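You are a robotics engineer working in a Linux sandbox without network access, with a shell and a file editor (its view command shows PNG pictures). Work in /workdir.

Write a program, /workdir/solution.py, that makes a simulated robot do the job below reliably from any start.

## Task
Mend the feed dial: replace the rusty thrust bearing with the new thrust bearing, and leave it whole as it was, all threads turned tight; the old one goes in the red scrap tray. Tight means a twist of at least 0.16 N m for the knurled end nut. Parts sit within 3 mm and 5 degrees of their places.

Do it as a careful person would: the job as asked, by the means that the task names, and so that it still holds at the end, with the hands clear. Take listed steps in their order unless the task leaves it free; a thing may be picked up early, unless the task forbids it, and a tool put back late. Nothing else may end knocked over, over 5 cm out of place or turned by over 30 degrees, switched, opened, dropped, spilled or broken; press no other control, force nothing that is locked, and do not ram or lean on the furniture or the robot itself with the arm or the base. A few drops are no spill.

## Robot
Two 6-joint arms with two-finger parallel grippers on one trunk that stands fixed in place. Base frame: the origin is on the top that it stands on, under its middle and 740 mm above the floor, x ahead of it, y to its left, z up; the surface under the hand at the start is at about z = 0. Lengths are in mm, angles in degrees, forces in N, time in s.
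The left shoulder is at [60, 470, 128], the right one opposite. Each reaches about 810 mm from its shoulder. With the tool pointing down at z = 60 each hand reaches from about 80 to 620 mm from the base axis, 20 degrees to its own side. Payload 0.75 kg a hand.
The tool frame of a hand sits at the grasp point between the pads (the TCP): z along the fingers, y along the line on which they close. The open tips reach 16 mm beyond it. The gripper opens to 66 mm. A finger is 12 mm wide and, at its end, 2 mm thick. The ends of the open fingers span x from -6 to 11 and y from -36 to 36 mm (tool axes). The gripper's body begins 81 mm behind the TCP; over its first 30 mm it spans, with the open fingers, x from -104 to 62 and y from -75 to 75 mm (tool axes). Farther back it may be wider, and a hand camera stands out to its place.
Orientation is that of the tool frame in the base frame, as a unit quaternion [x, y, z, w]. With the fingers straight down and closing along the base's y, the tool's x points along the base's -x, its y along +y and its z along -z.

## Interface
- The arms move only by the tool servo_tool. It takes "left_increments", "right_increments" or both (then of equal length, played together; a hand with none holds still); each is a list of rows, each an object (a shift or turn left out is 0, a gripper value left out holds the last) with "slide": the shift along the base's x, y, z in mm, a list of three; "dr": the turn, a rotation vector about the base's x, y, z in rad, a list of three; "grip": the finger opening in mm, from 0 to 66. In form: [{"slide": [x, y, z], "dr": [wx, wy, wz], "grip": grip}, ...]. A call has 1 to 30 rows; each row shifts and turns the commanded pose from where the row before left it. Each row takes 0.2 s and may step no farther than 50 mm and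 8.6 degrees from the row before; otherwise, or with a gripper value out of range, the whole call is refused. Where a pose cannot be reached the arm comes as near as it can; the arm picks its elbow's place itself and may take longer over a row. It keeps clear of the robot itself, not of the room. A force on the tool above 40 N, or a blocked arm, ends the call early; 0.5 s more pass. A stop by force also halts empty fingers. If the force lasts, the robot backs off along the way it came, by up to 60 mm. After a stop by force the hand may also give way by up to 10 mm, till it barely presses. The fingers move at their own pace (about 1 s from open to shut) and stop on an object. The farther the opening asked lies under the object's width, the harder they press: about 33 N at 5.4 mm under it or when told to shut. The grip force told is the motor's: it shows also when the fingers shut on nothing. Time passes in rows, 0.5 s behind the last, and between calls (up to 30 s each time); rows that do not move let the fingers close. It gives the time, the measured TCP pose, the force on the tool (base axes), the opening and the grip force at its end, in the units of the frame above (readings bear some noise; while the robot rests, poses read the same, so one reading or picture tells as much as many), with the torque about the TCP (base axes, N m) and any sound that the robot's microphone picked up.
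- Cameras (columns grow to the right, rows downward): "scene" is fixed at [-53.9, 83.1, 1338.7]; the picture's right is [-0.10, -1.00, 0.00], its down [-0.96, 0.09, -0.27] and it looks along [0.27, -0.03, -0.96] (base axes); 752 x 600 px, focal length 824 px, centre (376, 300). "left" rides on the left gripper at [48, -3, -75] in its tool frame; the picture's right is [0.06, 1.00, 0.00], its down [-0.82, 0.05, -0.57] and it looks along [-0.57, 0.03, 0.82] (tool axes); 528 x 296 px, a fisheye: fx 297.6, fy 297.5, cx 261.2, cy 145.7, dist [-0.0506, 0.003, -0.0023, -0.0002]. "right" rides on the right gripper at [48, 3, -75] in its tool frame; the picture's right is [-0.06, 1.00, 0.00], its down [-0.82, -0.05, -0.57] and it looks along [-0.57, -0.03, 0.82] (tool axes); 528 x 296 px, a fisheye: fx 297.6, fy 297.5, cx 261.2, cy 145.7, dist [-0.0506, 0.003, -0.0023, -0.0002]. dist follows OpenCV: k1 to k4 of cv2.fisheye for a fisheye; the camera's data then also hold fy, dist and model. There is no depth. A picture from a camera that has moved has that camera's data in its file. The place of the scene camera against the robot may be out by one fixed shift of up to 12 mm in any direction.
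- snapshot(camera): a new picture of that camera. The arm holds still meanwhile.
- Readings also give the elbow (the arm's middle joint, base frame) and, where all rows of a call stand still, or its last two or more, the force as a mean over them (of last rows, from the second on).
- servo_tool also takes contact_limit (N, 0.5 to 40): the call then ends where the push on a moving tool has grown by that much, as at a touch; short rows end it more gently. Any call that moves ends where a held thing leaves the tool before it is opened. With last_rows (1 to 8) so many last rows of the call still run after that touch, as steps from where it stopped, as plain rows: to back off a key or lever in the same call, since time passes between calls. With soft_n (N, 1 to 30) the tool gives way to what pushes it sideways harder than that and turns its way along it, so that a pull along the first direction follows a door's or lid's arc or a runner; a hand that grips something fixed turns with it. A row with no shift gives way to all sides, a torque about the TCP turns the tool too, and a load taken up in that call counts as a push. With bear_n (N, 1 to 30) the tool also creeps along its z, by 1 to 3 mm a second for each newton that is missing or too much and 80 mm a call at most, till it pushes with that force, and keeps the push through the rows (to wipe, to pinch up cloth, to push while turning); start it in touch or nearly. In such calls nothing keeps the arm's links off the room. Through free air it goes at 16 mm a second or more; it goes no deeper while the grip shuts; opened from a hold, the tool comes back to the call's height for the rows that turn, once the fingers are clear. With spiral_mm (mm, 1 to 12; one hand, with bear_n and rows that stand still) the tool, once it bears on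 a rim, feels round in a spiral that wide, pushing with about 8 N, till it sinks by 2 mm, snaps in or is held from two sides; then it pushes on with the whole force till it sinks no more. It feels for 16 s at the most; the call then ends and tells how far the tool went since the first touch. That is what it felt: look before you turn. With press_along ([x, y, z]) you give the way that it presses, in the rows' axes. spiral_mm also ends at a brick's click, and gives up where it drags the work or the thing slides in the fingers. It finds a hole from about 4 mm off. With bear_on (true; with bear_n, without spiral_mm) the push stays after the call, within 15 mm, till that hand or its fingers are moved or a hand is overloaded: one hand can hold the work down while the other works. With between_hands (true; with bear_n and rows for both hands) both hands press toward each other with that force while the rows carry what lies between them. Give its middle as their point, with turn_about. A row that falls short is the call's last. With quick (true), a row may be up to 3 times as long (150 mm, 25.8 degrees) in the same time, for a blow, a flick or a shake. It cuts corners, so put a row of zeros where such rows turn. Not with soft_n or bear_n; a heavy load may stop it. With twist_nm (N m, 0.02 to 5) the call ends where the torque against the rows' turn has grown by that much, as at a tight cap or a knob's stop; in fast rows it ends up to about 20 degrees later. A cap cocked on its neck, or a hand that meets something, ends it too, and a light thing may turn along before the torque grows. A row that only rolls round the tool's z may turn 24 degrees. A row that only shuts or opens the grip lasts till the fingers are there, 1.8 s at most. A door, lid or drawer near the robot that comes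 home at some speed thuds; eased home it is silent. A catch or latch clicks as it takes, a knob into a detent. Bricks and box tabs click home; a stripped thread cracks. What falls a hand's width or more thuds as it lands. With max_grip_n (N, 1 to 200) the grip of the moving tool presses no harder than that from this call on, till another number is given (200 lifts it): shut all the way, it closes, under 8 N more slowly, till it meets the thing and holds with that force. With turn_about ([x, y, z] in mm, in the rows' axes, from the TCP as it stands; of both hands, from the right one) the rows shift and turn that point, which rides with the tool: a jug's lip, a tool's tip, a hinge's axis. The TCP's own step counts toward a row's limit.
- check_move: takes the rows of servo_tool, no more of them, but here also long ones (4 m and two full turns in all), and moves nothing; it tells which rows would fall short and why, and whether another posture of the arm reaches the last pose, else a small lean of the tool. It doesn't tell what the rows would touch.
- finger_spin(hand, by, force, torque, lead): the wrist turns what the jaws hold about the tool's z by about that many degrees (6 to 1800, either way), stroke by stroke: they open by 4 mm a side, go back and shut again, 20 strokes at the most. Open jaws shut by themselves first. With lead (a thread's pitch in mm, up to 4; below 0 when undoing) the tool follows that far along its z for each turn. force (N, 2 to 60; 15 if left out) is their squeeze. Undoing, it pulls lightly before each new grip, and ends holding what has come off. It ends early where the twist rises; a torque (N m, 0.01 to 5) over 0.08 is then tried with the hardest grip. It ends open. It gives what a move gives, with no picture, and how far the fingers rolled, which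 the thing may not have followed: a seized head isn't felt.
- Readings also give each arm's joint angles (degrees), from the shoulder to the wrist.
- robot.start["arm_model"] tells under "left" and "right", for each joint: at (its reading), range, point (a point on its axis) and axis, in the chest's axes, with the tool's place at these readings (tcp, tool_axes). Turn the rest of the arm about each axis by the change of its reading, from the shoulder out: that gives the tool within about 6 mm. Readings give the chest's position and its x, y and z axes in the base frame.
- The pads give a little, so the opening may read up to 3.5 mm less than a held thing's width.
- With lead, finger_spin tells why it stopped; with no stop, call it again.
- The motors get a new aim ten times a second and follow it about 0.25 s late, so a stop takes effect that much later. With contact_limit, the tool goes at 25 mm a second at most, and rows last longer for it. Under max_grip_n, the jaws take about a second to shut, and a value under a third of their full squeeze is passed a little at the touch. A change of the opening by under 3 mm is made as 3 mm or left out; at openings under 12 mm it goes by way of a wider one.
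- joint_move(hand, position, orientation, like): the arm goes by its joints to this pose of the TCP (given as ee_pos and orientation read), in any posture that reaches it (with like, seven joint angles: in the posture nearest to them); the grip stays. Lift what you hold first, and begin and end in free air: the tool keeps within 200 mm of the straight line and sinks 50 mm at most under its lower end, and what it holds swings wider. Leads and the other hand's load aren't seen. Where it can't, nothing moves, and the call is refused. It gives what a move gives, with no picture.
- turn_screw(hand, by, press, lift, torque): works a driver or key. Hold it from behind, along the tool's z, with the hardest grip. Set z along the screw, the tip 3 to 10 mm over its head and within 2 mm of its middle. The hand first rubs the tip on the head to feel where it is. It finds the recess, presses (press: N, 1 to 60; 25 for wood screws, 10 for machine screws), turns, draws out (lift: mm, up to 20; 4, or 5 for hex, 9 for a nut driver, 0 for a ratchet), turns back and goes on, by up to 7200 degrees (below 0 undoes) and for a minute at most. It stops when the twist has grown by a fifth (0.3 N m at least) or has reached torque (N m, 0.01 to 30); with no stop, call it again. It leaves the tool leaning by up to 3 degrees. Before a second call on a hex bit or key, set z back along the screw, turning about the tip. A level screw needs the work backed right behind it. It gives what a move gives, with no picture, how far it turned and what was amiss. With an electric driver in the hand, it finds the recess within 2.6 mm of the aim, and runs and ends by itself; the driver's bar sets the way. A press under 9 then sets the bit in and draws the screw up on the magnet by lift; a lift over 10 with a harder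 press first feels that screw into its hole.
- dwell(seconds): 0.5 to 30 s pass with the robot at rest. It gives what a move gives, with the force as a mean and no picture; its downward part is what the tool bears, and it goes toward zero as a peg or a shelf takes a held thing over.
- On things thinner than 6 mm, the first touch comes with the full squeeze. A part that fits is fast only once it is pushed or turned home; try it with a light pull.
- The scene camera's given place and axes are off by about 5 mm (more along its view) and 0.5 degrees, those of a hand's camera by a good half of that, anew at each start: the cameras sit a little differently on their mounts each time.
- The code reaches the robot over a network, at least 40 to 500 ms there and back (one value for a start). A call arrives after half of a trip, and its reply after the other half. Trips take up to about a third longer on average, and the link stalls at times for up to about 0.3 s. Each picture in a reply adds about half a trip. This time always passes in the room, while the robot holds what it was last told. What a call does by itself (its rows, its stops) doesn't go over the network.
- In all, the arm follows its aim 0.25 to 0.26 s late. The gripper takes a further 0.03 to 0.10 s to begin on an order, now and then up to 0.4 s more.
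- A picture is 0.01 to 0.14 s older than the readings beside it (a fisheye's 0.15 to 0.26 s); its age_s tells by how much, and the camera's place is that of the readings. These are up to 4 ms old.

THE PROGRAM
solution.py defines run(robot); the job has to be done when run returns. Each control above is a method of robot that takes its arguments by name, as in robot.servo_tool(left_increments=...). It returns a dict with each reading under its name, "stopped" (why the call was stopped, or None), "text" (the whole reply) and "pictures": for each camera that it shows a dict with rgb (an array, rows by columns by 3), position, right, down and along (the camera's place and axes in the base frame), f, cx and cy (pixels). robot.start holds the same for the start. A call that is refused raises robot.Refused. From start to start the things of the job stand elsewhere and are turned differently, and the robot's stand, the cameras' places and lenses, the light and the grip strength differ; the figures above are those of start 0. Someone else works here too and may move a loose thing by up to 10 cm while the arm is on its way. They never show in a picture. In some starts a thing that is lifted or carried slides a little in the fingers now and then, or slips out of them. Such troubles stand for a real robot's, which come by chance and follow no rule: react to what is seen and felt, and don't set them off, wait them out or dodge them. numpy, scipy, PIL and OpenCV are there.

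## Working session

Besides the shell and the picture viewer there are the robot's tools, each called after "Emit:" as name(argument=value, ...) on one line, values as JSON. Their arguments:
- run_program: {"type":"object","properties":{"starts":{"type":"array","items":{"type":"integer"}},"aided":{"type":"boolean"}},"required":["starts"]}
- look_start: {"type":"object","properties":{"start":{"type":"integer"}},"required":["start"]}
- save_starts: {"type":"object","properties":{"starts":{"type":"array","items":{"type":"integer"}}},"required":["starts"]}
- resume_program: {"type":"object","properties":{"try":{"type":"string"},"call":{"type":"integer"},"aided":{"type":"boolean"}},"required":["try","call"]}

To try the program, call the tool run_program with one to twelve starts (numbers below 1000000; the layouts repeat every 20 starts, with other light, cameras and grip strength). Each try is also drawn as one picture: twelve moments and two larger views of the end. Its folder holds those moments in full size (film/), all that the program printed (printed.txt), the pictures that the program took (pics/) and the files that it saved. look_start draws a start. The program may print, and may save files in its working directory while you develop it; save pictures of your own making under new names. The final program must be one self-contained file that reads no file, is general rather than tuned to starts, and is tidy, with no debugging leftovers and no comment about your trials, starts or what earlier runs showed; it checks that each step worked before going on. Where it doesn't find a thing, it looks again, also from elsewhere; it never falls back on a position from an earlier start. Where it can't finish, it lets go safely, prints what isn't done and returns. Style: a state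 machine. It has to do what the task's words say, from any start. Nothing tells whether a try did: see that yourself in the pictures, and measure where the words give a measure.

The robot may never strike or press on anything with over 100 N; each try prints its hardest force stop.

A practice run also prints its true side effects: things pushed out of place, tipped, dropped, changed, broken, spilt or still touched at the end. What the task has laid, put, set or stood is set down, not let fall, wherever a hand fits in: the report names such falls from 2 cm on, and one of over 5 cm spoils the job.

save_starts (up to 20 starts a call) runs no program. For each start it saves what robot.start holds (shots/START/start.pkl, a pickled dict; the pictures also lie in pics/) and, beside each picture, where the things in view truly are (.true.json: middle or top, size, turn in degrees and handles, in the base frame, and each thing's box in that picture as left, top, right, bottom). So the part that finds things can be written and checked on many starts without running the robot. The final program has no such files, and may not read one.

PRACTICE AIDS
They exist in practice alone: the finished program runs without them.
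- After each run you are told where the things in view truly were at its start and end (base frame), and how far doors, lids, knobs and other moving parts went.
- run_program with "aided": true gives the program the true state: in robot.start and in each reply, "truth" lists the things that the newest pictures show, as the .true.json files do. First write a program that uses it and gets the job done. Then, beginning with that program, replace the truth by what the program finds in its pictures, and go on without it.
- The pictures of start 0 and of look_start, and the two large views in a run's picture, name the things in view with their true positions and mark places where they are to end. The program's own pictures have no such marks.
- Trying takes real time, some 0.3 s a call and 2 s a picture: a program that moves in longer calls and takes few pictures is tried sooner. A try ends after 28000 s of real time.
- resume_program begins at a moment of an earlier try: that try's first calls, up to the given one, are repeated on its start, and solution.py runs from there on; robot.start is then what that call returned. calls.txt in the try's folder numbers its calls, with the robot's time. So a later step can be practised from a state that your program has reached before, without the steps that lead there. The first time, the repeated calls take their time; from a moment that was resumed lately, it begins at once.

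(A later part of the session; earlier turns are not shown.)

```bash
cd /workdir && cat src/70_table.py src/75_bench.py
```

```text
# ---------------------------------------------------------------------------
# The table: where it is bare, how high things stand on it, and the tray
# ---------------------------------------------------------------------------
class Table:
    MIDDLE = np.array([320.0, 0.0])
    CELL = 4.0
    POST = Shape(solids=[(0, 0, 45, 0, 60), (0, 0, 32, 0, 600)])

    def __init__(self):
        self.places = self.MIDDLE + square_grid(440, self.CELL)
        self.free = np.zeros(self.places.shape[:2], bool)

    def within(self, middle, radius):
        return norm(self.places - middle[:2], axis=2) <= radius

    def inside(self, pose, half_sides):
        return np.all(abs((self.places - pose[:2, 3]) @ pose[:2, :2]) <= half_sides, axis=2)

    def bare(self, picture):
        """The cells in which a picture shows the table's green, and all that it shows."""
        colours, shown = picture.top_view(self.places, 0.0)
        redness = tint(colours)[..., 0]
        green = shown & (redness < -0.06) & (colours.sum(2) > 120)
        if green.sum() < 100:
            return np.zeros_like(shown), shown
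        usual = np.median(colours[green & (redness < np.percentile(redness[green], 10) + 0.07)], axis=0)
        like = (norm(tint(colours) - tint(usual), axis=2) < 0.08) & (colours.sum(2) > 0.35 * usual.sum())
        return shown & like, shown

    def add(self, picture):
        bare = self.bare(picture)[0].astype(np.uint8)
        self.free |= cv2.morphologyEx(cv2.medianBlur(bare, 3), cv2.MORPH_OPEN, np.ones((3, 3))) > 0

    def clearance(self, blocked):
        return self.CELL * cv2.distanceTransform((~blocked).astype(np.uint8), cv2.DIST_L2, 5)

    def relief(self, things):
        """Heights from (cells, height) of known things; all else may rise steeply from its rim."""
        known, heights = self.free.copy(), np.zeros(self.free.shape, np.float32)
        for cells, height in things:
            known |= cells
            heights = np.maximum(heights, cells * np.float32(height))
        return np.maximum(heights, np.minimum(2.75 * self.clearance(known), 270))

    def columns(self, shape, pose):
        return [(self.within(np.array([x, y]), radius + 2), top) for x, y, radius, _, top in shape.at(pose).solids]

    def crowding(self, heights):
        """A measure of how near some points come to the things on the table."""
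        layers = []
        for margin, weight in ((4, 10.0), (12, 1.0), (24, 0.1)):
            size = 2 * int(margin / self.CELL) + 1
            kernel = cv2.getStructuringElement(cv2.MORPH_ELLIPSE, (size, size))
            layers.append((cv2.dilate(heights + np.float32(margin) * (heights > 0), kernel), weight))

        def measure(points):
            columns, rows = np.clip(np.rint((points[:, :2] - self.places[0, 0]) / self.CELL),
                                    0, len(heights) - 1).astype(int).T
            return sum(weight * np.sum(points[:, 2] < layer[rows, columns]) for layer, weight in layers)
        return measure


def find_tray(picture):
    """The pose of a red rectangle of the tray's size, or None."""
    cell = 2.0
    places = Table.MIDDLE + square_grid(440, cell)
    colours, shown = picture.top_view(places, 0.7 * TRAY_RIM)
    red = cv2.morphologyEx((is_red(colours) & shown).astype(np.uint8), cv2.MORPH_OPEN, np.ones((3, 3)))
    for contour in cv2.findContours(red, cv2.RETR_EXTERNAL, cv2.CHAIN_APPROX_SIMPLE)[0]:
        middle, sides, yaw = cv2.minAreaRect(contour)
        if np.all(abs(cell * np.sort(sides)[::-1] - TRAY_SIDES) < 18):
            return upright((*(places[0, 0] + cell * np.array(middle)), 0), yaw + 90 * (sides[0] < sides[1]))
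    return None


# ---------------------------------------------------------------------------
# The bench: finding the things on it, and choosing where the hands go
# ---------------------------------------------------------------------------
FIXED = spread(0.02, 0.01)


class Bench:
    GOOD = 0.5

    def __init__(self, robot):
        self.robot, self.belief, self.table = robot, Belief(), Table()
        self.arms = [Arm(robot, side, self.belief) for side in ("left", "right")]
        self.old = Part("rusty bearing", BEARING, Finish.RUST, 70, (2.5, 9.5))
        self.new = Part("new bearing", BEARING, Finish.STEEL, 70, (2.5, 9.5))
        self.drum = Part("drum", DRUM, Finish.STEEL, 82, (2.5, 14), keeps_yaw=True)
        self.ring = Part("lock ring", RING, Finish.BLACK, 104, (2.5, 9.5), keeps_yaw=True)
        self.crank = Part("crank", CRANK, Finish.STEEL, 116, (2.5, 11), keeps_yaw=True)
        self.nut = Part("end nut", NUT, Finish.BRASS, 135, (0.8, 13))
        self.parts = [self.old, self.new, self.drum, self.ring, self.crank, self.nut]
        self.new.where = Where.LOST
        self.tray = None

    def at(self, *places):
        return [part for part in self.parts if part.where in places]

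    @property
    def stack(self):
        return self.at(Where.SPINDLE)

    @property
    def lost(self):
        return self.at(Where.LOST)

    def pose_of(self, part):
        return self.belief.dial @ part.on_dial if part.where is Where.SPINDLE else part.on_table

    # -- looking ------------------------------------------------------------
    def overviews(self):
        """Pictures of the whole table, from one place after another."""
        for arm in self.arms:
            arm.rest()
        yield self.belief.scene_picture(self.robot.snapshot(camera="scene")["pictures"]["scene"])
        for arm in sorted(self.arms, key=lambda arm: not arm.calibrated):
            for x, y, yaw in ((150, 190, 35), (170, 330, 10), (300, 300, 100), (150, 120, 0)):
                arm.travel(hand_pose((x, y * arm.outward, 320), -yaw * arm.outward))
                yield arm.look()
            arm.rest()

    def use(self, arm):
        """Clear the way for an arm, and make sure that its errors are known."""
        for other in self.arms:
            if other is not arm:
                other.rest()
        if not arm.calibrated:
            self.calibrate(arm)
        return arm

    def distrust(self, arm):
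        """Have an arm's errors measured anew before its next use."""
        self.belief.loosen(arm.side)
        arm.calibrated = False

    def dial_view(self, arm, turn, back=70):
        """A hand pose from which the dial is in view, some degrees off the arm's heading."""
        middle = self.belief.dial[:3, 3]
        yaw = arm.chain.heading(middle) + turn
        place = arm.drawn_in(hand_pose(carry(upright(middle, yaw), (-back, 0, arm.CRUISE + 5)), yaw))[:3, 3]
        facing = np.degrees(np.arctan2(middle[1] - place[1], middle[0] - place[0]))
        return arm.drawn_in(hand_pose(place, facing + np.clip(wrap(yaw - facing), -20, 20)))

    def dial_views(self, arm):
        """Pictures of the dial, from one place after another."""
        for turn, back in ((10, 85), (-55, 75), (80, 65), (-20, 110), (45, 110), (10, 50)):
            arm.travel(self.dial_view(arm, turn, back))
            yield arm.look()

    def calibrate(self, arm):
        seen = 0
        for picture in self.dial_views(arm):
            seen += self.sight_dial(picture, whole=True, sweep=180)
            if seen == 3:
                arm.calibrated = True
                return
        raise Setback(f"the {arm.side} camera does not make out the dial")

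    def dial_shape(self):
        return sum((part.shape.at(part.on_dial) for part in self.stack if part.round), BASE)

    def screens(self, parts):
        return [(part.shape, self.pose_of(part)) for part in parts]

    def sight_dial(self, picture, whole=False, sweep=20):
        """Learn from the dial in a hand's picture, and measure the crank if it is on."""
        belief, shape = self.belief, self.dial_shape() if whole else BASE
        screens = self.screens(part for part in self.stack if not (whole and part.round))
        sight, doubt = belief.sight(picture, shape, belief.dial, FIXED, screens, on_dial=True), belief.doubt
        if sight.share < 0.7:
            belief.loosen(picture.side)
            wide = belief.sight(picture, shape, belief.dial, FIXED, screens, on_dial=True)
            if wide.share > max(sight.share + 0.08, 0.6) and wide.count >= 80:
                sight = wide
            else:
                belief.doubt = doubt
        if sight.share < self.GOOD or sight.count < 40:
            return False
        belief.learn(sight)
        self.table.add(picture)
        if self.crank in self.stack:
            self.sight_on_dial(picture, self.crank, sweep=sweep)
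        return True

    def sight_part(self, picture, part, guess, shifts, sweep, screens=(), on_dial=False, tilt=0.25):
        """The best sight of a part near a guess, over a sweep of yaws; None if there is no good one."""
        doubt = spread(shifts, (tilt, tilt, 0.01 if part.round else 5))
        sight = max((self.belief.sight(picture, part.shape, guess @ upright((0, 0, 0), turn), doubt, screens, on_dial)
                     for turn in ((0,) if part.round else range(-sweep, sweep + 1, 10))),
                    key=lambda sight: sight.share * min(sight.count, 60))
        return sight if sight.share > self.GOOD and sight.count > 20 else None

    def sight_on_dial(self, picture, part, rise=0.0, sweep=20):
        """Measure the yaw of a part on the spindle, and its height if that may be off by `rise`."""
        dial = self.belief.dial
        screens = [(BASE, dial)] + self.screens(other for other in self.stack if other is not part)
        sight = self.sight_part(picture, part, dial @ part.on_dial, (0.4, 0.4, rise + 0.2), sweep, screens, True)
        if not sight and rise and part.on_dial[2, 3] > part.seat[2, 3] + 3:  # it may hang askew
            sight = self.sight_part(picture, part, dial @ part.on_dial, (2, 2, 3), sweep, screens, True, tilt=8)
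        if sight:
            self.belief.learn(sight)
            seen = inverse(dial) @ sight.pose
            part.on_dial = upright((seen if rise else part.on_dial)[2, 3] * EZ, yaw_of(seen))
            if part.seated and part is not self.nut:
                part.on_dial[2, 3] = part.seat[2, 3]
        return sight is not None

    def sight_on_table(self, picture, part, off):
        sight = self.sight_part(picture, part, part.on_table, (off, off, 0.2), 10)
        if sight:
            self.belief.learn(sight)
            part.on_table = upright((*sight.pose[:2, 3], part.on_table[2, 3]), yaw_of(sight.pose))
        return sight is not None

    def sight_tray(self, picture):
        sight = self.belief.sight(picture, TRAY, self.tray, spread((8, 8, 0.2), (0.2, 0.2, 4)))
        seen = sight.share > 0.6 and sight.count > 40
        self.tray = upright((*sight.pose[:2, 3], 0), yaw_of(sight.pose)) if seen else None
        return seen

    # -- finding ------------------------------------------------------------
    def find_dial(self, picture):
        shape, doubt = self.dial_shape(), spread((4, 4, 0.01), (0.01, 0.01, 8))
        guesses = likely_poses(picture, shape, Table.MIDDLE, 330, range(-90, 90, 12))
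        best = max((self.belief.sight(picture, shape, guess, doubt) for guess in guesses), key=lambda s: s.share)
        if best.share < 0.62:
            return False
        self.belief["dial"][:] = (*best.pose[:2, 3], np.radians(yaw_of(best.pose)))
        self.belief.learn(self.belief.sight(picture, shape, self.belief.dial, FIXED, on_dial=True))
        self.table.add(picture)
        return True

    def find_on_spindle(self, arm, part):
        """Look whether a lost part that belongs on top of the stack is there."""
        top = max((below.seat[2, 3] + below.height for below in self.stack), default=FLANGE)
        if abs(part.seat[2, 3] - top) > 1:
            return
        for picture in islice(self.dial_views(self.use(arm)), 3):
            self.sight_dial(picture)
            for level in (top, top + THREAD_LENGTH if part is self.nut else SHOULDER):
                part.on_dial = upright(level * EZ, yaw_of(part.seat))
                if self.sight_on_dial(picture, part, 2.0, sweep=180):
                    part.where = Where.SPINDLE
                    return

    def in_tray(self, pose):
        return self.tray is not None and np.all(abs((inverse(self.tray) @ pose)[:2, 3]) < TRAY_SIDES / 2 - 12)

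    def find_on_table(self, picture, part):
        """Look all over the table and the tray for a lost part."""
        table, yaws = self.table, (yaw_of(part.on_table),) if part.round else range(0, 360, 10)
        taken = [self.belief.dial] + [other.on_table for other in self.at(Where.TABLE, Where.TRAY)]
        bare, shown = table.bare(picture)
        screens = [(BASE + Shape(solids=[(0, 0, 22, FLANGE, 170)]), self.belief.dial)] + self.screens(self.stack)
        sights = []
        for guess in likely_poses(picture, part.shape, table.MIDDLE, 380, yaws, 12):
            around = shown & table.within(guess[:3, 3], part.span + 30) & ~table.within(guess[:3, 3], part.span + 8)
            if self.in_tray(guess):
                guess = shifted(guess, TRAY_FLOOR * EZ)
            elif (bare & around).sum() < 0.4 * max(around.sum(), 10):
                continue
            if min(norm(guess[:2, 3] - pose[:2, 3]) for pose in taken) > 20:
                sight = self.sight_part(picture, part, guess, (3, 3, 0.2), 0, screens)
                if sight and part.has_its_finish(picture, sight.pose):
                    sights.append(sight)
        if sights:
            pose = max(sights, key=lambda sight: sight.share).pose
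            part.on_table = upright((*pose[:2, 3], TRAY_FLOOR * self.in_tray(pose)), yaw_of(pose))
            part.where = Where.TRAY if part is self.old and self.in_tray(pose) else Where.TABLE

    # -- planning -----------------------------------------------------------
    def relief(self, target=None):
        """The heights on the table, leaving out what stands at the target itself."""
        table, dial = self.table, self.belief.dial
        standing = [(dial, BASE), (np.eye(4), table.POST)]
        standing += [(self.pose_of(part), part.shape) for part in self.at(Where.SPINDLE, Where.TABLE)]
        things = [(table.inside(dial, (47, 62)), 18)]
        if self.tray is not None:
            whole = table.inside(self.tray, TRAY_SIDES / 2 + 4)
            things += [(whole, TRAY_FLOOR), (whole & ~table.inside(self.tray, TRAY_SIDES / 2 - 8), TRAY_RIM)]
        for pose, shape in standing:
            counts = target is None or norm(pose[:2, 3] - target[:2, 3]) > 10
            things += [(cells, height * counts) for cells, height in table.columns(shape, pose)]
        return table.relief(things)

    def awkwardness(self, arm, poses, width, target=None):
        """A cost for each of some hand poses; infinite where the arm does not reach it."""
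        crowding = self.table.crowding(self.relief(target))
        return np.array([crowding(arm.underside(pose, width)) + abs(arm.winding(pose)) / 90 + 0.3 * lean_of(pose)
                         + max(0.0, 20 - arm.chain.slack(arm.wrist_for(pose))) / 3
                         if arm.reaches(pose) else np.inf for pose in poses])

    def parking_places(self, part, arm, taker):
        """Bare places where one arm can put a part down and the taker can fetch it."""
        places = self.table.places
        room = self.table.clearance(self.relief() > 0)
        from_dial = norm(places - self.belief.dial[:2, 3], axis=2)
        reach = {each: norm(places - each.chain.shoulder[:2], axis=2) for each in self.arms}
        shared = np.maximum(*reach.values()) < 590
        usable = (room > part.span + 18) & (from_dial > 120 + part.span) & (reach[arm] > 300) & (places[..., 0] > 90)
        usable &= np.maximum(reach[arm], reach[taker]) < 570
        cost = from_dial + 0.5 * np.maximum(reach[arm], reach[taker]) - 3 * np.minimum(room, part.span + 50)
        cost += 150 * (shared & (arm is taker))
        places = places.reshape(-1, 2)
        return places[best_apart(np.where(usable, -cost, -np.inf).ravel(), places, 5, 30)]
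```

```bash
cd /workdir && cat src/80_job.py
```

```text
# ---------------------------------------------------------------------------
# The job, as a state machine
# ---------------------------------------------------------------------------
class State(Enum):
    SURVEY = auto()
    CHOOSE = auto()
    SEARCH = auto()
    UNSCREW = auto()
    PULL_OFF = auto()
    PICK_UP = auto()
    PARK = auto()
    SCRAP = auto()
    PUT_ON = auto()
    TIGHTEN = auto()
    INSPECT = auto()
    RECOVER = auto()
    GIVE_UP = auto()
    DONE = auto()


class Job:
    """Each state is the method of its name, which returns the next state or raises a Setback."""

    STROKE = 300.0
    TWIST = 0.22

    def __init__(self, robot):
        self.bench = Bench(robot)
        self.worker = self.arm = self.part = None
        self.tight = False
        self.visits = Counter()

    def run(self, state=State.SURVEY):
        while state is not State.DONE:
            try:
                state = self.enter(state)
            except (Setback, self.bench.robot.Refused) as trouble:
                print(f"{state.name}: {trouble}")
                state = {State.GIVE_UP: State.DONE, State.RECOVER: State.CHOOSE}.get(state, State.RECOVER)

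    def enter(self, state):
        self.visits[state, self.part] += 1
        if self.visits[state, self.part] > (50 if state is State.CHOOSE else 10):
            return State.GIVE_UP
        return getattr(self, state.name.lower())()

    # -- deciding -----------------------------------------------------------
    def survey(self):
        """Find the dial, and choose the arm that works on it."""
        bench = self.bench
        if not any(bench.find_dial(picture) for picture in bench.overviews()):
            raise Setback("the dial is not to be seen")
        top = bench.belief.dial @ bench.nut.seat @ bench.nut.grasp(0)
        self.worker = self.arm = bench.use(max(bench.arms, key=lambda arm: arm.chain.slack(top)))
        bench.crank.seat = bench.crank.on_dial.copy()
        return State.SEARCH

    def search(self):
        """Look for whatever is missing, from one place after another."""
        bench = self.bench
        for part in bench.lost:
            bench.find_on_spindle(self.worker, part)
        if not bench.lost and bench.tray is not None:
            return State.CHOOSE
        for picture in bench.overviews():
            bench.table.add(picture)
            bench.tray = next((tray for tray in (find_tray(picture), bench.tray) if tray is not None), None)
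            for part in bench.lost:
                bench.find_on_table(picture, part)
            if not bench.lost and bench.tray is not None:
                return State.CHOOSE
        raise Setback("not found: " + ", ".join([part.name for part in bench.lost] + ["tray"] * (bench.tray is None)))

    def choose(self):
        """The next step follows from where the parts are."""
        bench = self.bench
        if self.worker is None:
            return State.SURVEY
        if bench.tray is None or bench.lost:
            return State.SEARCH
        if self.arm.load:
            self.part = self.arm.load
            if self.part is not self.due() or self.arm is not self.taker(self.part):
                return State.PARK
            if self.part is bench.old:
                return State.SCRAP
            return State.PUT_ON if lean_of(self.part.in_hand) < 5 else State.PARK
        self.part = bench.stack[-1] if bench.stack else None
        if self.amiss():
            return State.UNSCREW if self.part is bench.nut else State.PULL_OFF
        if self.due():
            self.part = self.due()
            return State.PICK_UP
        return State.INSPECT if self.tight else State.TIGHTEN

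    def amiss(self):
        """Whether the stack holds the rusty bearing, or a part that is worth putting on anew."""
        bench = self.bench
        return any(part is bench.old or not part.seated and self.visits[State.PULL_OFF, part] < 4
                   for part in bench.stack if part is not bench.nut)

    def due(self):
        """The part that is next to go to its final place, unless more has to come off first."""
        bench = self.bench
        if self.amiss():
            return None
        if bench.old.where is not Where.TRAY:
            return bench.old
        return next((part for part in bench.parts[1:] if part not in bench.stack), None)

    def taker(self, part):
        """The arm that can bring a part to its final place."""
        bench = self.bench
        if part is not bench.old or bench.tray is None:
            return self.worker
        pose = bench.tray @ part.grasp(0)
        return max(bench.arms, key=lambda arm: min(arm.chain.slack(pose), 15 + (arm is self.worker)))

    def cheapest(self, options, costs):
        if not np.isfinite(costs).any():
            raise Setback(f"no way to handle the {self.part.name} is within reach")
        return options[int(np.argmin(costs))]

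    def placing(self, places, yaws):
        """The pose for the load, among some places and yaws, that is the easiest to bring it to."""
        arm, part = self.arm, self.part
        poses = [upright(place, yaw) for place in places for yaw in yaws]
        hands = [pose @ inverse(part.in_hand) for pose in poses]
        costs = self.bench.awkwardness(arm, hands, part.opening, poses[0])
        return self.cheapest(poses, costs + np.arange(len(poses)) // len(yaws))

    def missing(self, where):
        self.part.where = Where.LOST
        return Setback(f"the {self.part.name} is not seen {where}")

    # -- on the spindle -----------------------------------------------------
    def approach(self):
        """Bring the worker's open fingers round the top part of the stack."""
        bench, part = self.bench, self.part
        arm = self.arm = bench.use(self.worker)
        pose, grasps = bench.pose_of(part), part.grasps()
        grasp = self.cheapest(grasps, bench.awkwardness(arm, [pose @ each for each in grasps], part.opening, pose))
        arm.grip(part.opening)
        arm.travel(bench.dial_view(arm, arm.winding(pose @ grasp)))
        picture = arm.look()
        if not bench.sight_dial(picture):
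            bench.calibrate(arm)
        elif not bench.sight_on_dial(picture, part, 1.5 * (part is bench.nut)):
            raise self.missing("on the spindle")
        goal = bench.pose_of(part) @ grasp
        above = shifted(goal, EZ * max(25, SPINDLE_TOP + 22 - goal[2, 3]))
        arm.travel(above)
        if part is bench.nut:
            arm.grip(2 * part.radius + 10)
            arm.fix_aim()
        arm.settle(above, 1.2)
        if not arm.creep(goal, 15):
            raise Setback(f"the fingers do not get round the {part.name}")
        if part is not bench.nut:
            arm.settle(goal)

    def take_nut(self, winding):
        """Let go of the nut, wind the wrist back, measure the nut's height and grip it anew."""
        bench, arm, nut = self.bench, self.arm, self.bench.nut
        arm.grip(2 * nut.radius + 9)
        if norm(arm.pose[:2, 3] - bench.belief.dial[:2, 3]) > 8:
            raise Setback("the hand has slipped off the nut")
        arm.rise((bench.pose_of(nut) @ nut.grasp(0))[2, 3] + 9)
        arm.roll(arm.winding(arm.pose) - winding, 24)
        bench.sight_on_dial(arm.look(), nut, 0.8)
        nut.on_dial = frame(nut.on_dial[:3, 3])
        arm.settle(bench.pose_of(nut) @ nut.grasp(arm.yaw - yaw_of(bench.belief.dial)), 0.9)
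        arm.grip(0)
        if not nut.fills(arm.width):
            raise self.missing("between the fingers")

    def turn_nut(self, degrees, step, twist):
        """Turn the nut, near the thread's end with a light push the way it goes; False where it resists."""
        arm, nut = self.arm, self.bench.nut
        before, yaw, rise = arm.pose, arm.winding(arm.pose), nut.on_dial[2, 3] - nut.seat[2, 3]
        push = dict(bear_n=3, press_along=[0, 0, -int(np.sign(degrees))]) if rise > THREAD_LENGTH - 2.5 else {}
        whole = arm.roll(degrees, step, twist_nm=twist, **push)
        if push and whole and degrees > 0:
            arm.strain = -arm.PRELOAD * EZ
        rise += PITCH * (arm.winding(arm.pose) - yaw) / 360
        nut.on_dial = shifted(nut.seat, EZ * np.clip(rise, 0, THREAD_LENGTH))
        return whole and nut.fills(arm.width) and norm(arm.pose[:2, 3] - before[:2, 3]) < 4

    def unscrew(self):
        """Turn the nut back under a light pull till it rises with the hand."""
        self.approach()
        bench, arm, nut = self.bench, self.arm, self.bench.nut
        jammed = self.tight = False
        for _ in range(16):
            self.take_nut(-self.STROKE / 2 + 25 * jammed)
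            in_hand, height = inverse(arm.pose) @ bench.pose_of(nut), arm.pose[2, 3]
            if jammed:
                self.turn_nut(25, 8, self.TWIST)
            for share in (0.1, 0.45, 0.45):
                turned = self.turn_nut(-share * self.STROKE, 14, 1.0 if nut.seated else self.TWIST)
                if arm.pose[2, 3] > height + 5 and arm.push > -13 and nut.fills(arm.width) and not nut.seated:
                    arm.seize(nut, arm.pose @ in_hand)
                    return self.lift_off()
                jammed = not turned and not nut.seated
                if not turned:
                    break
        raise Setback("the nut does not come off")

    def tighten(self):
        """Run the nut down; it is tight once it has twice withstood the twist, the second time slowly."""
        self.approach()
        arm, nut = self.arm, self.bench.nut
        stops = 0
        for _ in range(16):
            self.take_nut(self.STROKE / 2)
            if stops and not nut.seated:
                print("The nut binds above its seat.")
                self.withdraw()
                return State.UNSCREW
            self.turn_nut(*((60, 3) if stops else (self.STROKE, 10)), self.TWIST)
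            stops = stops + 1 if "torque" in arm.stop else 0
            if stops == 2:
                self.tight = True
                self.withdraw()
                return State.CHOOSE
        raise Setback("the nut does not get tight")

    def withdraw(self):
        """Open the fingers a little and draw them up clear of the stack."""
        arm, part = self.arm, self.part
        if part.fills(arm.width):
            arm.grip(arm.width + 10)
        if not arm.rise(max(SPINDLE_TOP, part.on_dial[2, 3] + part.height) + 23):
            raise Setback("the hand is caught on the dial")

    def lift_off(self):
        """Draw the load up the spindle till it is clear of it; if it sticks, put it back."""
        arm, part, start = self.arm, self.part, self.arm.pose
        if not arm.rise(start[2, 3] + SPINDLE_TOP + 8 - arm.foot, 12):
            arm.creep(start, 8, play=0.5)
            arm.release(Where.SPINDLE)
            raise Setback(f"the {part.name} sticks on the spindle")
        return State.CHOOSE

    def pull_off(self):
        self.approach()
        self.arm.seize(self.part, self.bench.pose_of(self.part))
        return self.lift_off()

    def put_on(self):
        """Thread the load on the spindle, and let it go on its seat."""
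        bench, arm, part = self.bench, self.bench.use(self.arm), self.part
        seat = bench.belief.dial @ part.seat
        yaws = [yaw_of(seat)] if part.keeps_yaw else range(0, 360, 15)
        yaw = yaw_of(self.placing([(*seat[:2, 3], SPINDLE_TOP + 4)], yaws))

        def hand_at(foot):
            return upright(bench.belief.dial[:3, 3] + foot * EZ, yaw) @ inverse(part.in_hand)

        seen = 0
        for side in (50, -50):
            hand = hand_at(SPINDLE_TOP)
            arm.travel(arm.over(shifted(hand, side * hand[:3, 1])))
            seen += bench.sight_dial(arm.look())
        if not seen:
            bench.calibrate(arm)
        if lean_of(part.in_hand) > 5:
            return State.CHOOSE
        arm.travel(hand_at(SPINDLE_TOP + 14))
        arm.settle(hand_at(SPINDLE_TOP + 10), 1.0)
        bench.sight_dial(arm.look())
        arm.settle(hand_at(SPINDLE_TOP + 5), 0.4)
        level = seat[2, 3] + THREAD_LENGTH * (part is bench.nut)
        for foot, stride, play in ((SHOULDER + 4, 4, 0), (SHOULDER - 6, 4, 0.3), (0, 10, 0.6)):
            foot = max(foot, level - 0.5)
            while arm.foot > foot + 1 and not arm.creep(hand_at(foot), stride, play) and arm.foot > level + 3:
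                if not arm.feel_for_hole():
                    bench.distrust(arm)
                    raise Setback(f"the {part.name} does not go down the spindle")
            if norm((arm.pose @ part.in_hand)[:2, 3] - bench.belief.dial[:2, 3]) > 6:
                bench.distrust(arm)
                raise Setback(f"the {part.name} has missed the spindle")
            if arm.foot < level + 3:
                break
        part.on_dial = upright(level * EZ, yaw_of(inverse(bench.belief.dial) @ arm.release(Where.LOST)))
        self.withdraw()
        if not bench.sight_on_dial(arm.look(), part, 2.0):
            raise self.missing("on its seat")
        part.where = Where.SPINDLE
        return State.CHOOSE

    # -- on the table -------------------------------------------------------
    def pick_up(self):
        bench, part = self.bench, self.part
        taker = self.taker(part)
        options, costs = [], []
        for arm in bench.arms:
            grasps = part.grasps((0, 10, -10, 20, -20))
            cost = bench.awkwardness(arm, [part.on_table @ grasp for grasp in grasps], part.opening, part.on_table)
            if part.keeps_yaw and arm is taker:
                seat = bench.belief.dial @ part.seat
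                cost += bench.awkwardness(arm, [seat @ grasp for grasp in grasps], part.opening, seat)
            options += [(arm, grasp) for grasp in grasps]
            costs += list(cost + [15 * (arm is not taker) + 8 * (lean_of(grasp) > 5) for grasp in grasps])
        arm, grasp = self.cheapest(options, costs)
        self.arm = bench.use(arm)
        arm.grip(part.opening)
        arm.travel(shifted(part.on_table @ grasp, 50 * EZ))
        for height, off in ((22, 6), (0, 2), (0, 1)):
            if not bench.sight_on_table(arm.look(), part, off):
                raise self.missing("where it was")
            goal = shifted(part.on_table @ grasp, height * EZ)
            if arm.creep(goal, 15):
                arm.settle(goal, 1.0)
            elif arm.pose[2, 3] < goal[2, 3] + 4:  # the tips are on the table
                arm.rise(arm.pose[2, 3] + 2.5)
                break
            else:
                raise Setback(f"the fingers do not get round the {part.name}")
        arm.seize(part, part.on_table)
        bench.table.free |= bench.table.within(part.on_table[:3, 3], part.span + 8)
        arm.move(arm.drawn_in(shifted(arm.pose, 30 * EZ), 8), step=10)
        return State.CHOOSE

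    def set_down(self, pose, where):
        """Lower the load to a pose and let it go; the picture that shows it standing there."""
        bench, arm, part = self.bench, self.arm, self.part
        above = shifted(pose @ inverse(part.in_hand), 25 * EZ)
        arm.move(above, step=10)
        arm.settle(above, 2)
        arm.creep(pose @ inverse(part.in_hand), 8, play=2)
        if arm.foot > pose[2, 3] + 5:
            bench.table.free &= ~bench.table.within(pose[:3, 3], 40)
            raise Setback(f"something is in the way under the {part.name}")
        left = arm.release(where)
        part.on_table = upright((*left[:2, 3], pose[2, 3]), yaw_of(left))
        arm.move(arm.drawn_in(shifted(arm.pose, 45 * EZ), 8), step=10)
        picture = arm.look()
        if not bench.sight_on_table(picture, part, 3):
            raise self.missing("where it was put")
        return picture

    def park(self):
        bench, arm, part = self.bench, self.arm, self.part
        places = [(*place, 0) for place in bench.parking_places(part, arm, self.taker(part))]
        if not places:
            raise Setback(f"there is no room for the {part.name}")
        pose = self.placing(places, range(0, 360, 20))
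        arm.travel(shifted(pose @ inverse(part.in_hand), 60 * EZ))
        arm.look()
        self.set_down(pose, Where.TABLE)
        return State.CHOOSE

    def scrap(self):
        bench, arm, part = self.bench, self.arm, self.part
        pose = self.placing([(*bench.tray[:2, 3], TRAY_FLOOR)], range(0, 360, 15))
        arm.travel(shifted(pose @ inverse(part.in_hand), 60 * EZ))
        if not bench.sight_tray(arm.look()):
            raise Setback("the tray is not where it was")
        picture = self.set_down(upright((*bench.tray[:2, 3], TRAY_FLOOR), yaw_of(pose)), Where.TRAY)
        ground = colours_round(picture, part.on_table, part.radius + 9)
        if is_red(ground).sum() <= len(ground) / 2:
            bench.tray = None
            raise self.missing("in the tray")
        return State.CHOOSE

    # -- ending -------------------------------------------------------------
    def inspect(self):
        """See that the stack stands whole with the nut on its seat, and draw the hands back."""
        bench = self.bench
        if not any(bench.sight_dial(picture, whole=True, sweep=180) and bench.sight_on_dial(picture, bench.nut, 1.5)
                   for picture in bench.dial_views(bench.use(self.worker))):
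            raise self.missing("on the spindle")
        if self.amiss() or not bench.nut.seated:
            self.tight = False
            return State.CHOOSE
        for arm in bench.arms:
            arm.rest()
        print("The feed dial has its new bearing, the nut is tight, and the old bearing is in the tray.")
        return State.DONE

    def recover(self):
        """Open empty fingers and rise clear of everything before the next try."""
        for arm in self.bench.arms:
            for attempt in range(4):
                if arm.pose[2, 3] > SPINDLE_TOP + 35:
                    break
                if arm.load and attempt == 2:
                    arm.release(Where.LOST)
                if not arm.load:
                    arm.grip(arm.width + 10)
                if not arm.rise(SPINDLE_TOP + 40, 12):
                    off = (arm.pose[:3, 3] - self.bench.belief.dial[:3, 3]) * (1, 1, 0)
                    free = -off if norm(off) < 30 else 15 * unit(off)
                    arm.move(shifted(arm.pose, free - arm.strain - 2 * EZ), step=5)
        return State.CHOOSE

    def give_up(self):
        """Say what is left to do, put down what is held, and draw the hands back."""
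        bench = self.bench
        undone = [f"the {part.name} is not on the spindle" for part in bench.parts[1:] if part not in bench.stack]
        undone += ["the rusty bearing is not in the tray"] * (bench.old.where is not Where.TRAY)
        print("Not done: " + "; ".join(undone + ["the nut is not known to be tight"] * (not self.tight)))
        self.recover()
        if self.arm and self.arm.load:
            self.part = self.arm.load
            self.park()
        for arm in bench.arms:
            arm.rest()
        return State.DONE


def run(robot):
    Job(robot).run()
```

```bash
cd /workdir && cat dev/harness.py dev/ed.py dev/tr.sh dev/sum.py dev/t30.py dev/t35.py dev/lib.py; ls runs | tail -20
```

```text
"""dev only: tracing, pickling for resume"""
import sys,time; sys.path.insert(0,'/workdir/dev')
import lib
from lib import *
D=lambda g:np.r_[g[:3],np.degrees(g[3:])]
def notes(r): return [t for t in r['text'].split('\n') if t.strip() and not t.startswith(('left_','right_','chest','clock')) and 'allow a turn' not in t and 'stops so far' not in t]
class Rec:
    def __init__(s,robot,n=0): s.r=robot; s.start=robot.start; s.Refused=robot.Refused; s.n=n; s.last=robot.start; s.truth=robot.start.get('truth',[]); s.out=open('trace.txt','w')
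    def __getattr__(s,n):
        f=getattr(s.r,n)
        def g(**k):
            r=f(**k); s.n+=1; s.last={**s.last,**r}
            if n=='snapshot': s.truth=r.get('truth',[])
            elif notes(r) or r['stopped']: T('   note',r['stopped'],[x[:160] for x in notes(r)])
            return r
        return g
R=None
def T(*a): print(f'#{R.n}',*a,file=R.out,flush=True)
class P(pickle.Pickler):
    def persistent_id(s,o): return 'robot' if isinstance(o,Rec) else None
class U(pickle.Unpickler):
    def persistent_load(s,p): return R
def near(a):
    L=R.last; return ''
def tr(name):
    key={'rusty bearing':'rusty','new bearing':'new thr','drum':'drum','lock ring':'lock ring','crank':'crank','end nut':'end nut'}[name]
    for t in R.truth:
        if key in t['name'] and 'centre' in t: return (t['centre'],t['yaw'],t['tilt'])
def wrapm(cls,name,after):
    f=getattr(cls,name)
    def g(self,*a,**k):
        r=f(self,*a,**k); after(self,r,*a,**k); return r
    setattr(cls,name,g)
def hook():
    SH={id(v):k for k,v in vars(lib).items() if isinstance(v,Shape)}
    def learn(b,r,s): T('   learn share %.2f n %d'%(s.share,s.count),'innov',D(s.doubt@s.weight))
    wrapm(Belief,'learn',learn)
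    wrapm(Belief,'loosen',lambda b,r,side:T('   loosen',side,sys._getframe(2).f_code.co_name))
    def sight(b,s,pic,shape,guess,*a,**k):
        if s.share<.55 and sys._getframe(2).f_code.co_name!='<genexpr>' and pic.dist is not None and 'find_' not in sys._getframe(2).f_code.co_qualname+sys._getframe(3).f_code.co_qualname and 'sight_part' not in sys._getframe(2).f_code.co_qualname: T('   POOR',SH.get(id(shape),'whole'),'%.2f n %d'%(s.share,s.count),D(s.doubt@s.weight))
    wrapm(Belief,'sight',sight)
    def ml(a,r,p):
        q=a.pose@a.load.in_hand; T('   load',a.load.name,'in hand',a.load.in_hand[:3,3],'tilt',np.degrees(a.load.in_hand[:2,2]),'at',q[:3,3],'yaw %.1f'%yaw_of(q),'true',tr(a.load.name))
    wrapm(Arm,'measure_load',ml)
    def play(a,r,rows,**k):
        s=np.sum([x.get('slide',[0,0,0]) for x in rows],0); d=np.degrees(np.sum([x.get('dr',[0,0,0]) for x in rows],0)); L=R.last
        T(' ',a.side[0],sys._getframe(2).f_code.co_name,sys._getframe(3).f_code.co_name,len(rows),s.round(1),'rz %.0f'%d[2],'->',a.pose[:3,3].round(1),'yaw %.0f lean %.1f'%(a.yaw,lean_of(a.pose)),'F',L[a.side+'_force'],'tw %.2f w %.1f'%(-L[a.side+'_wrist_torque'][2],a.width),k or '')
    wrapm(Arm,'play',play)
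    wrapm(Bench,'sight_on_dial',lambda b,r,p,part,*a,**k:T('   on dial',part.name,r,'z %.1f yaw %.1f'%(part.on_dial[2,3],yaw_of(part.on_dial)),tr(part.name)))
    wrapm(Bench,'sight_on_table',lambda b,r,p,part,*a:T('   on table',part.name,r,part.on_table[:3,3],'%.1f'%yaw_of(part.on_table),tr(part.name)))
    wrapm(Bench,'find_on_table',lambda b,r,p,part,*a:T('   find',part.name,part.where.name,part.on_table[:3,3] if part.where is not Where.LOST else '',tr(part.name)))
    wrapm(Bench,'sight_tray',lambda b,r,p:T('   tray',r,b.tray[:2,3] if r else '',[t.get('top') for t in R.truth if 'tray' in t['name']]))
    wrapm(Bench,'sight_part',lambda b,r,p,part,*a,**k:r is None and 'find_' not in sys._getframe(2).f_code.co_name and T('   POOR',part.name))
    wrapm(Bench,'calibrate',lambda b,r,a:T('   calibrated',a.side,'dial',b.belief['dial'],tr('end nut')))
    enter=Job.enter
    def e(job,state):
        if state is not State.CHOOSE:
            T('====',state.name,job.part and job.part.name,'t',R.last['clock'])
            with open(f'job_{R.n:04d}.pkl','wb') as f: P(f).dump((job,state))
            if job.stop and job.stop(job,state): return State.DONE
        try: return enter(job,state)
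        except Exception as x: T('!!!!',repr(x)); raise
    Job.enter=e; Job.stop=None
for c in list(vars(lib).values()):
    if isinstance(c,type) and c.__module__=='builtins' and c.__name__ in vars(lib): c.__module__='lib'
def go(robot,run=None,call=0,stop=None):
    global R
    R=Rec(robot,call); hook(); Job.stop=staticmethod(stop) if stop else None
    if run is None: job,state=Job(R),State.SURVEY
    else:
        job,state=U(open(f'/workdir/runs/{run}/job_{call:04d}.pkl','rb')).load()
    t=time.process_time(); job.run(state); print('calls',R.n,'clock',R.last['clock'],'cpu %.0f'%(time.process_time()-t))
    return job
def load(run,call=None):
    fs=sorted(glob.glob(f'/workdir/runs/{run}/job_*.pkl')); f=[x for x in fs if call is None or int(x[-8:-4])<=call][-1]
    return U(open(f,'rb')).load()[0]
def data(run,call):
    snaps=[int(l.split()[0]) for l in open(f'/workdir/runs/{run}/calls.txt') if 'snapshot' in l]
    fs=[f for f in sorted(glob.glob(f'/workdir/runs/{run}/pics/*.png'),key=lambda f:int(f.split('/')[-1].split('_')[0])) if '/000_' not in f]
    f=fs[snaps.index(call)+len(fs)-len(snaps)]; d=json.load(open(f[:-3]+'json')); d['rgb']=cv2.imread(f)[...,::-1].copy(); d['side']=f.split('_')[-1][:-4]; return d
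class Replay:
    def __init__(s,d): s.d=d
    def snapshot(s,camera): return {'pictures':{camera:s.d}}
def relook(job,d):
    a=[a for a in job.bench.arms if a.side==d['side']][0]; a.robot=Replay(d); p=Picture(d)
    a.angles=a.chain.solve(p.told@inverse(a.told_mount)); return a
def calls(run,pat): return [int(l.split()[0][1:]) for l in open(f'/workdir/runs/{run}/trace.txt') if pat in l]
def rep(name,*pairs):
    import glob
    f=glob.glob(f'/workdir/src/{name}*')[0]; s=open(f).read()
    for a,b in zip(pairs[::2],pairs[1::2]):
        assert s.count(a)==1,(name,s.count(a),a)
        s=s.replace(a,b)
    open(f,'w').write(s)
def fn(name,head,new):
    """replace the def that starts with head (incl. indentation)"""
    import glob,re
    f=glob.glob(f'/workdir/src/{name}*')[0]; L=open(f).read().split('\n')
    i=[k for k,l in enumerate(L) if l.strip().startswith('def '+head+'(')]; assert len(i)==1,(head,i); i=i[0]
    ind=len(L[i])-len(L[i].lstrip()); j=i+1
    while j<len(L) and (not L[j].strip() or len(L[j])-len(L[j].lstrip())>ind): j+=1
    while not L[j-1].strip(): j-=1
    L[i:j]=new.strip('\n').split('\n') if new.strip() else []
    if not new.strip() and i<len(L) and not L[i].strip(): del L[i]
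    open(f,'w').write('\n'.join(L))
#!/bin/bash
# tr.sh RUN from to [grep -v pattern]
awk -v a=$2 -v b=$3 '{n=substr($1,2)+0} n>=a&&n<=b' /workdir/runs/$1/trace.txt | grep -v "${4:-learn share}" | sed -e 's/  */ /g' -e 's/\[ /[/g' -e 's/ \]/]/g' -e 's/ rz -\?0 / /' -e 's/ move / /' | cut -c1-${W:-150}
import sys,glob,re
for f in sorted(glob.glob(f'/workdir/runs/{sys.argv[1]}_start*/trace.txt')):
    L=open(f).read().split('\n'); print('##',f.split('/')[-2],'poor',sum('POOR' in l for l in L), ' '.join(l.split()[0]+':'+l.split()[2][:4]+'.'+l.split()[3][:3] for l in L if '====' in l) if len(sys.argv)>2 else '')
    for i,l in enumerate(L):
        if '!!!!' in l or 'note' in l and 'torque grew' not in l: print('  ',l[:170])
    print('   tw',[re.search(r'tw (\S+)',L[i+1]).group(1) for i,l in enumerate(L) if 'torque grew' in l])
import sys; sys.path.insert(0,'/workdir/dev')
from harness import *
run=sys.argv[1]
ims=[]
for c in map(int,sys.argv[2:]):
    d=data(run,c); im=np.ascontiguousarray(d['rgb']); cv2.putText(im,str(c),(3,14),0,.5,(255,255,0)); 
    if im.shape[0]!=296: im=cv2.resize(im,(528,296))
    ims.append(im)
sheet(ims,3)
import sys; sys.path.insert(0,'/workdir/dev')
from harness import *
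run='018_start29'
def fix(job):
    b=job.bench; b.belief.first_doubt=Belief().doubt; b.new.shape=b.old.shape=BEARING; return b
b=fix(job:=load(run,264))
d=data(run,268); a=relook(job,d); a.width=50; p=a.look()
s=b.sight_part(p,b.new,b.new.on_table,(6,6,.2),0); print(s.share,s.pose[:3,3],D(s.doubt@s.weight))
b=fix(job:=load(run,461))
for c in (465,468,477):
    d=data(run,c); a=relook(job,d); a.width=32.8; p=a.look()
    print(c,b.sight_dial(p),'rel',(inverse(b.belief.dial)@a.pose@a.load.in_hand)[:3,3],a.load.in_hand[:3,3])
b=fix(job:=load(run,1013))
for c in (1013,1016,1019,1022):
    d=data(run,c); a=relook(job,d); a.width=37; p=a.look(); b.nut.on_dial=frame(142.5*EZ)
    print(c,b.sight_dial(p),b.sight_on_dial(p,b.nut,2.0),b.nut.on_dial[2,3])
import glob,pickle,sys,os,json
for f in sorted(glob.glob('/workdir/src/*.py')): exec(compile(open(f).read(),f,'exec'))
np.set_printoptions(precision=2,suppress=True,linewidth=170)
def draw(pic,items,scale=2,crop=None,text=''):
    im=cv2.resize(np.clip(pic.rgb,0,255).astype(np.uint8),None,fx=scale,fy=scale,interpolation=cv2.INTER_CUBIC)
    for px,col in items:
        for u,v in px: cv2.circle(im,(int(((u+.5)*scale-.5)*16),int(((v+.5)*scale-.5)*16)),10,col,-1,cv2.LINE_AA,4)
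    if crop is not None:
        im=cv2.getRectSubPix(im,(int(crop[2]*scale),int(crop[3]*scale)),(float(crop[0]*scale),float(crop[1]*scale)))
    cv2.putText(im,text,(3,12),0,.45,(255,255,0))
    return im
def sheet(ims,cols,out='/workdir/pics/a.png'):
    ims=list(ims)
    while len(ims)%cols: ims.append(0*ims[0])
    cv2.imwrite(out,np.vstack([np.hstack(ims[i:i+cols]) for i in range(0,len(ims),cols)])[...,::-1])
def readpose(r,h): return frame(r[h+'_ee_pos'],Rotation.from_quat(r[h+'_orientation']).as_matrix())
015_start17
015_start18
015_start9
016_start15
017_start17
018_start29
018_start35
019_start17
019_start29
019_start35
020_start115
020_start29
021_start106
021_start107
021_start110
021_start111
021_start112
021_start114
021_start116
021_start119
```

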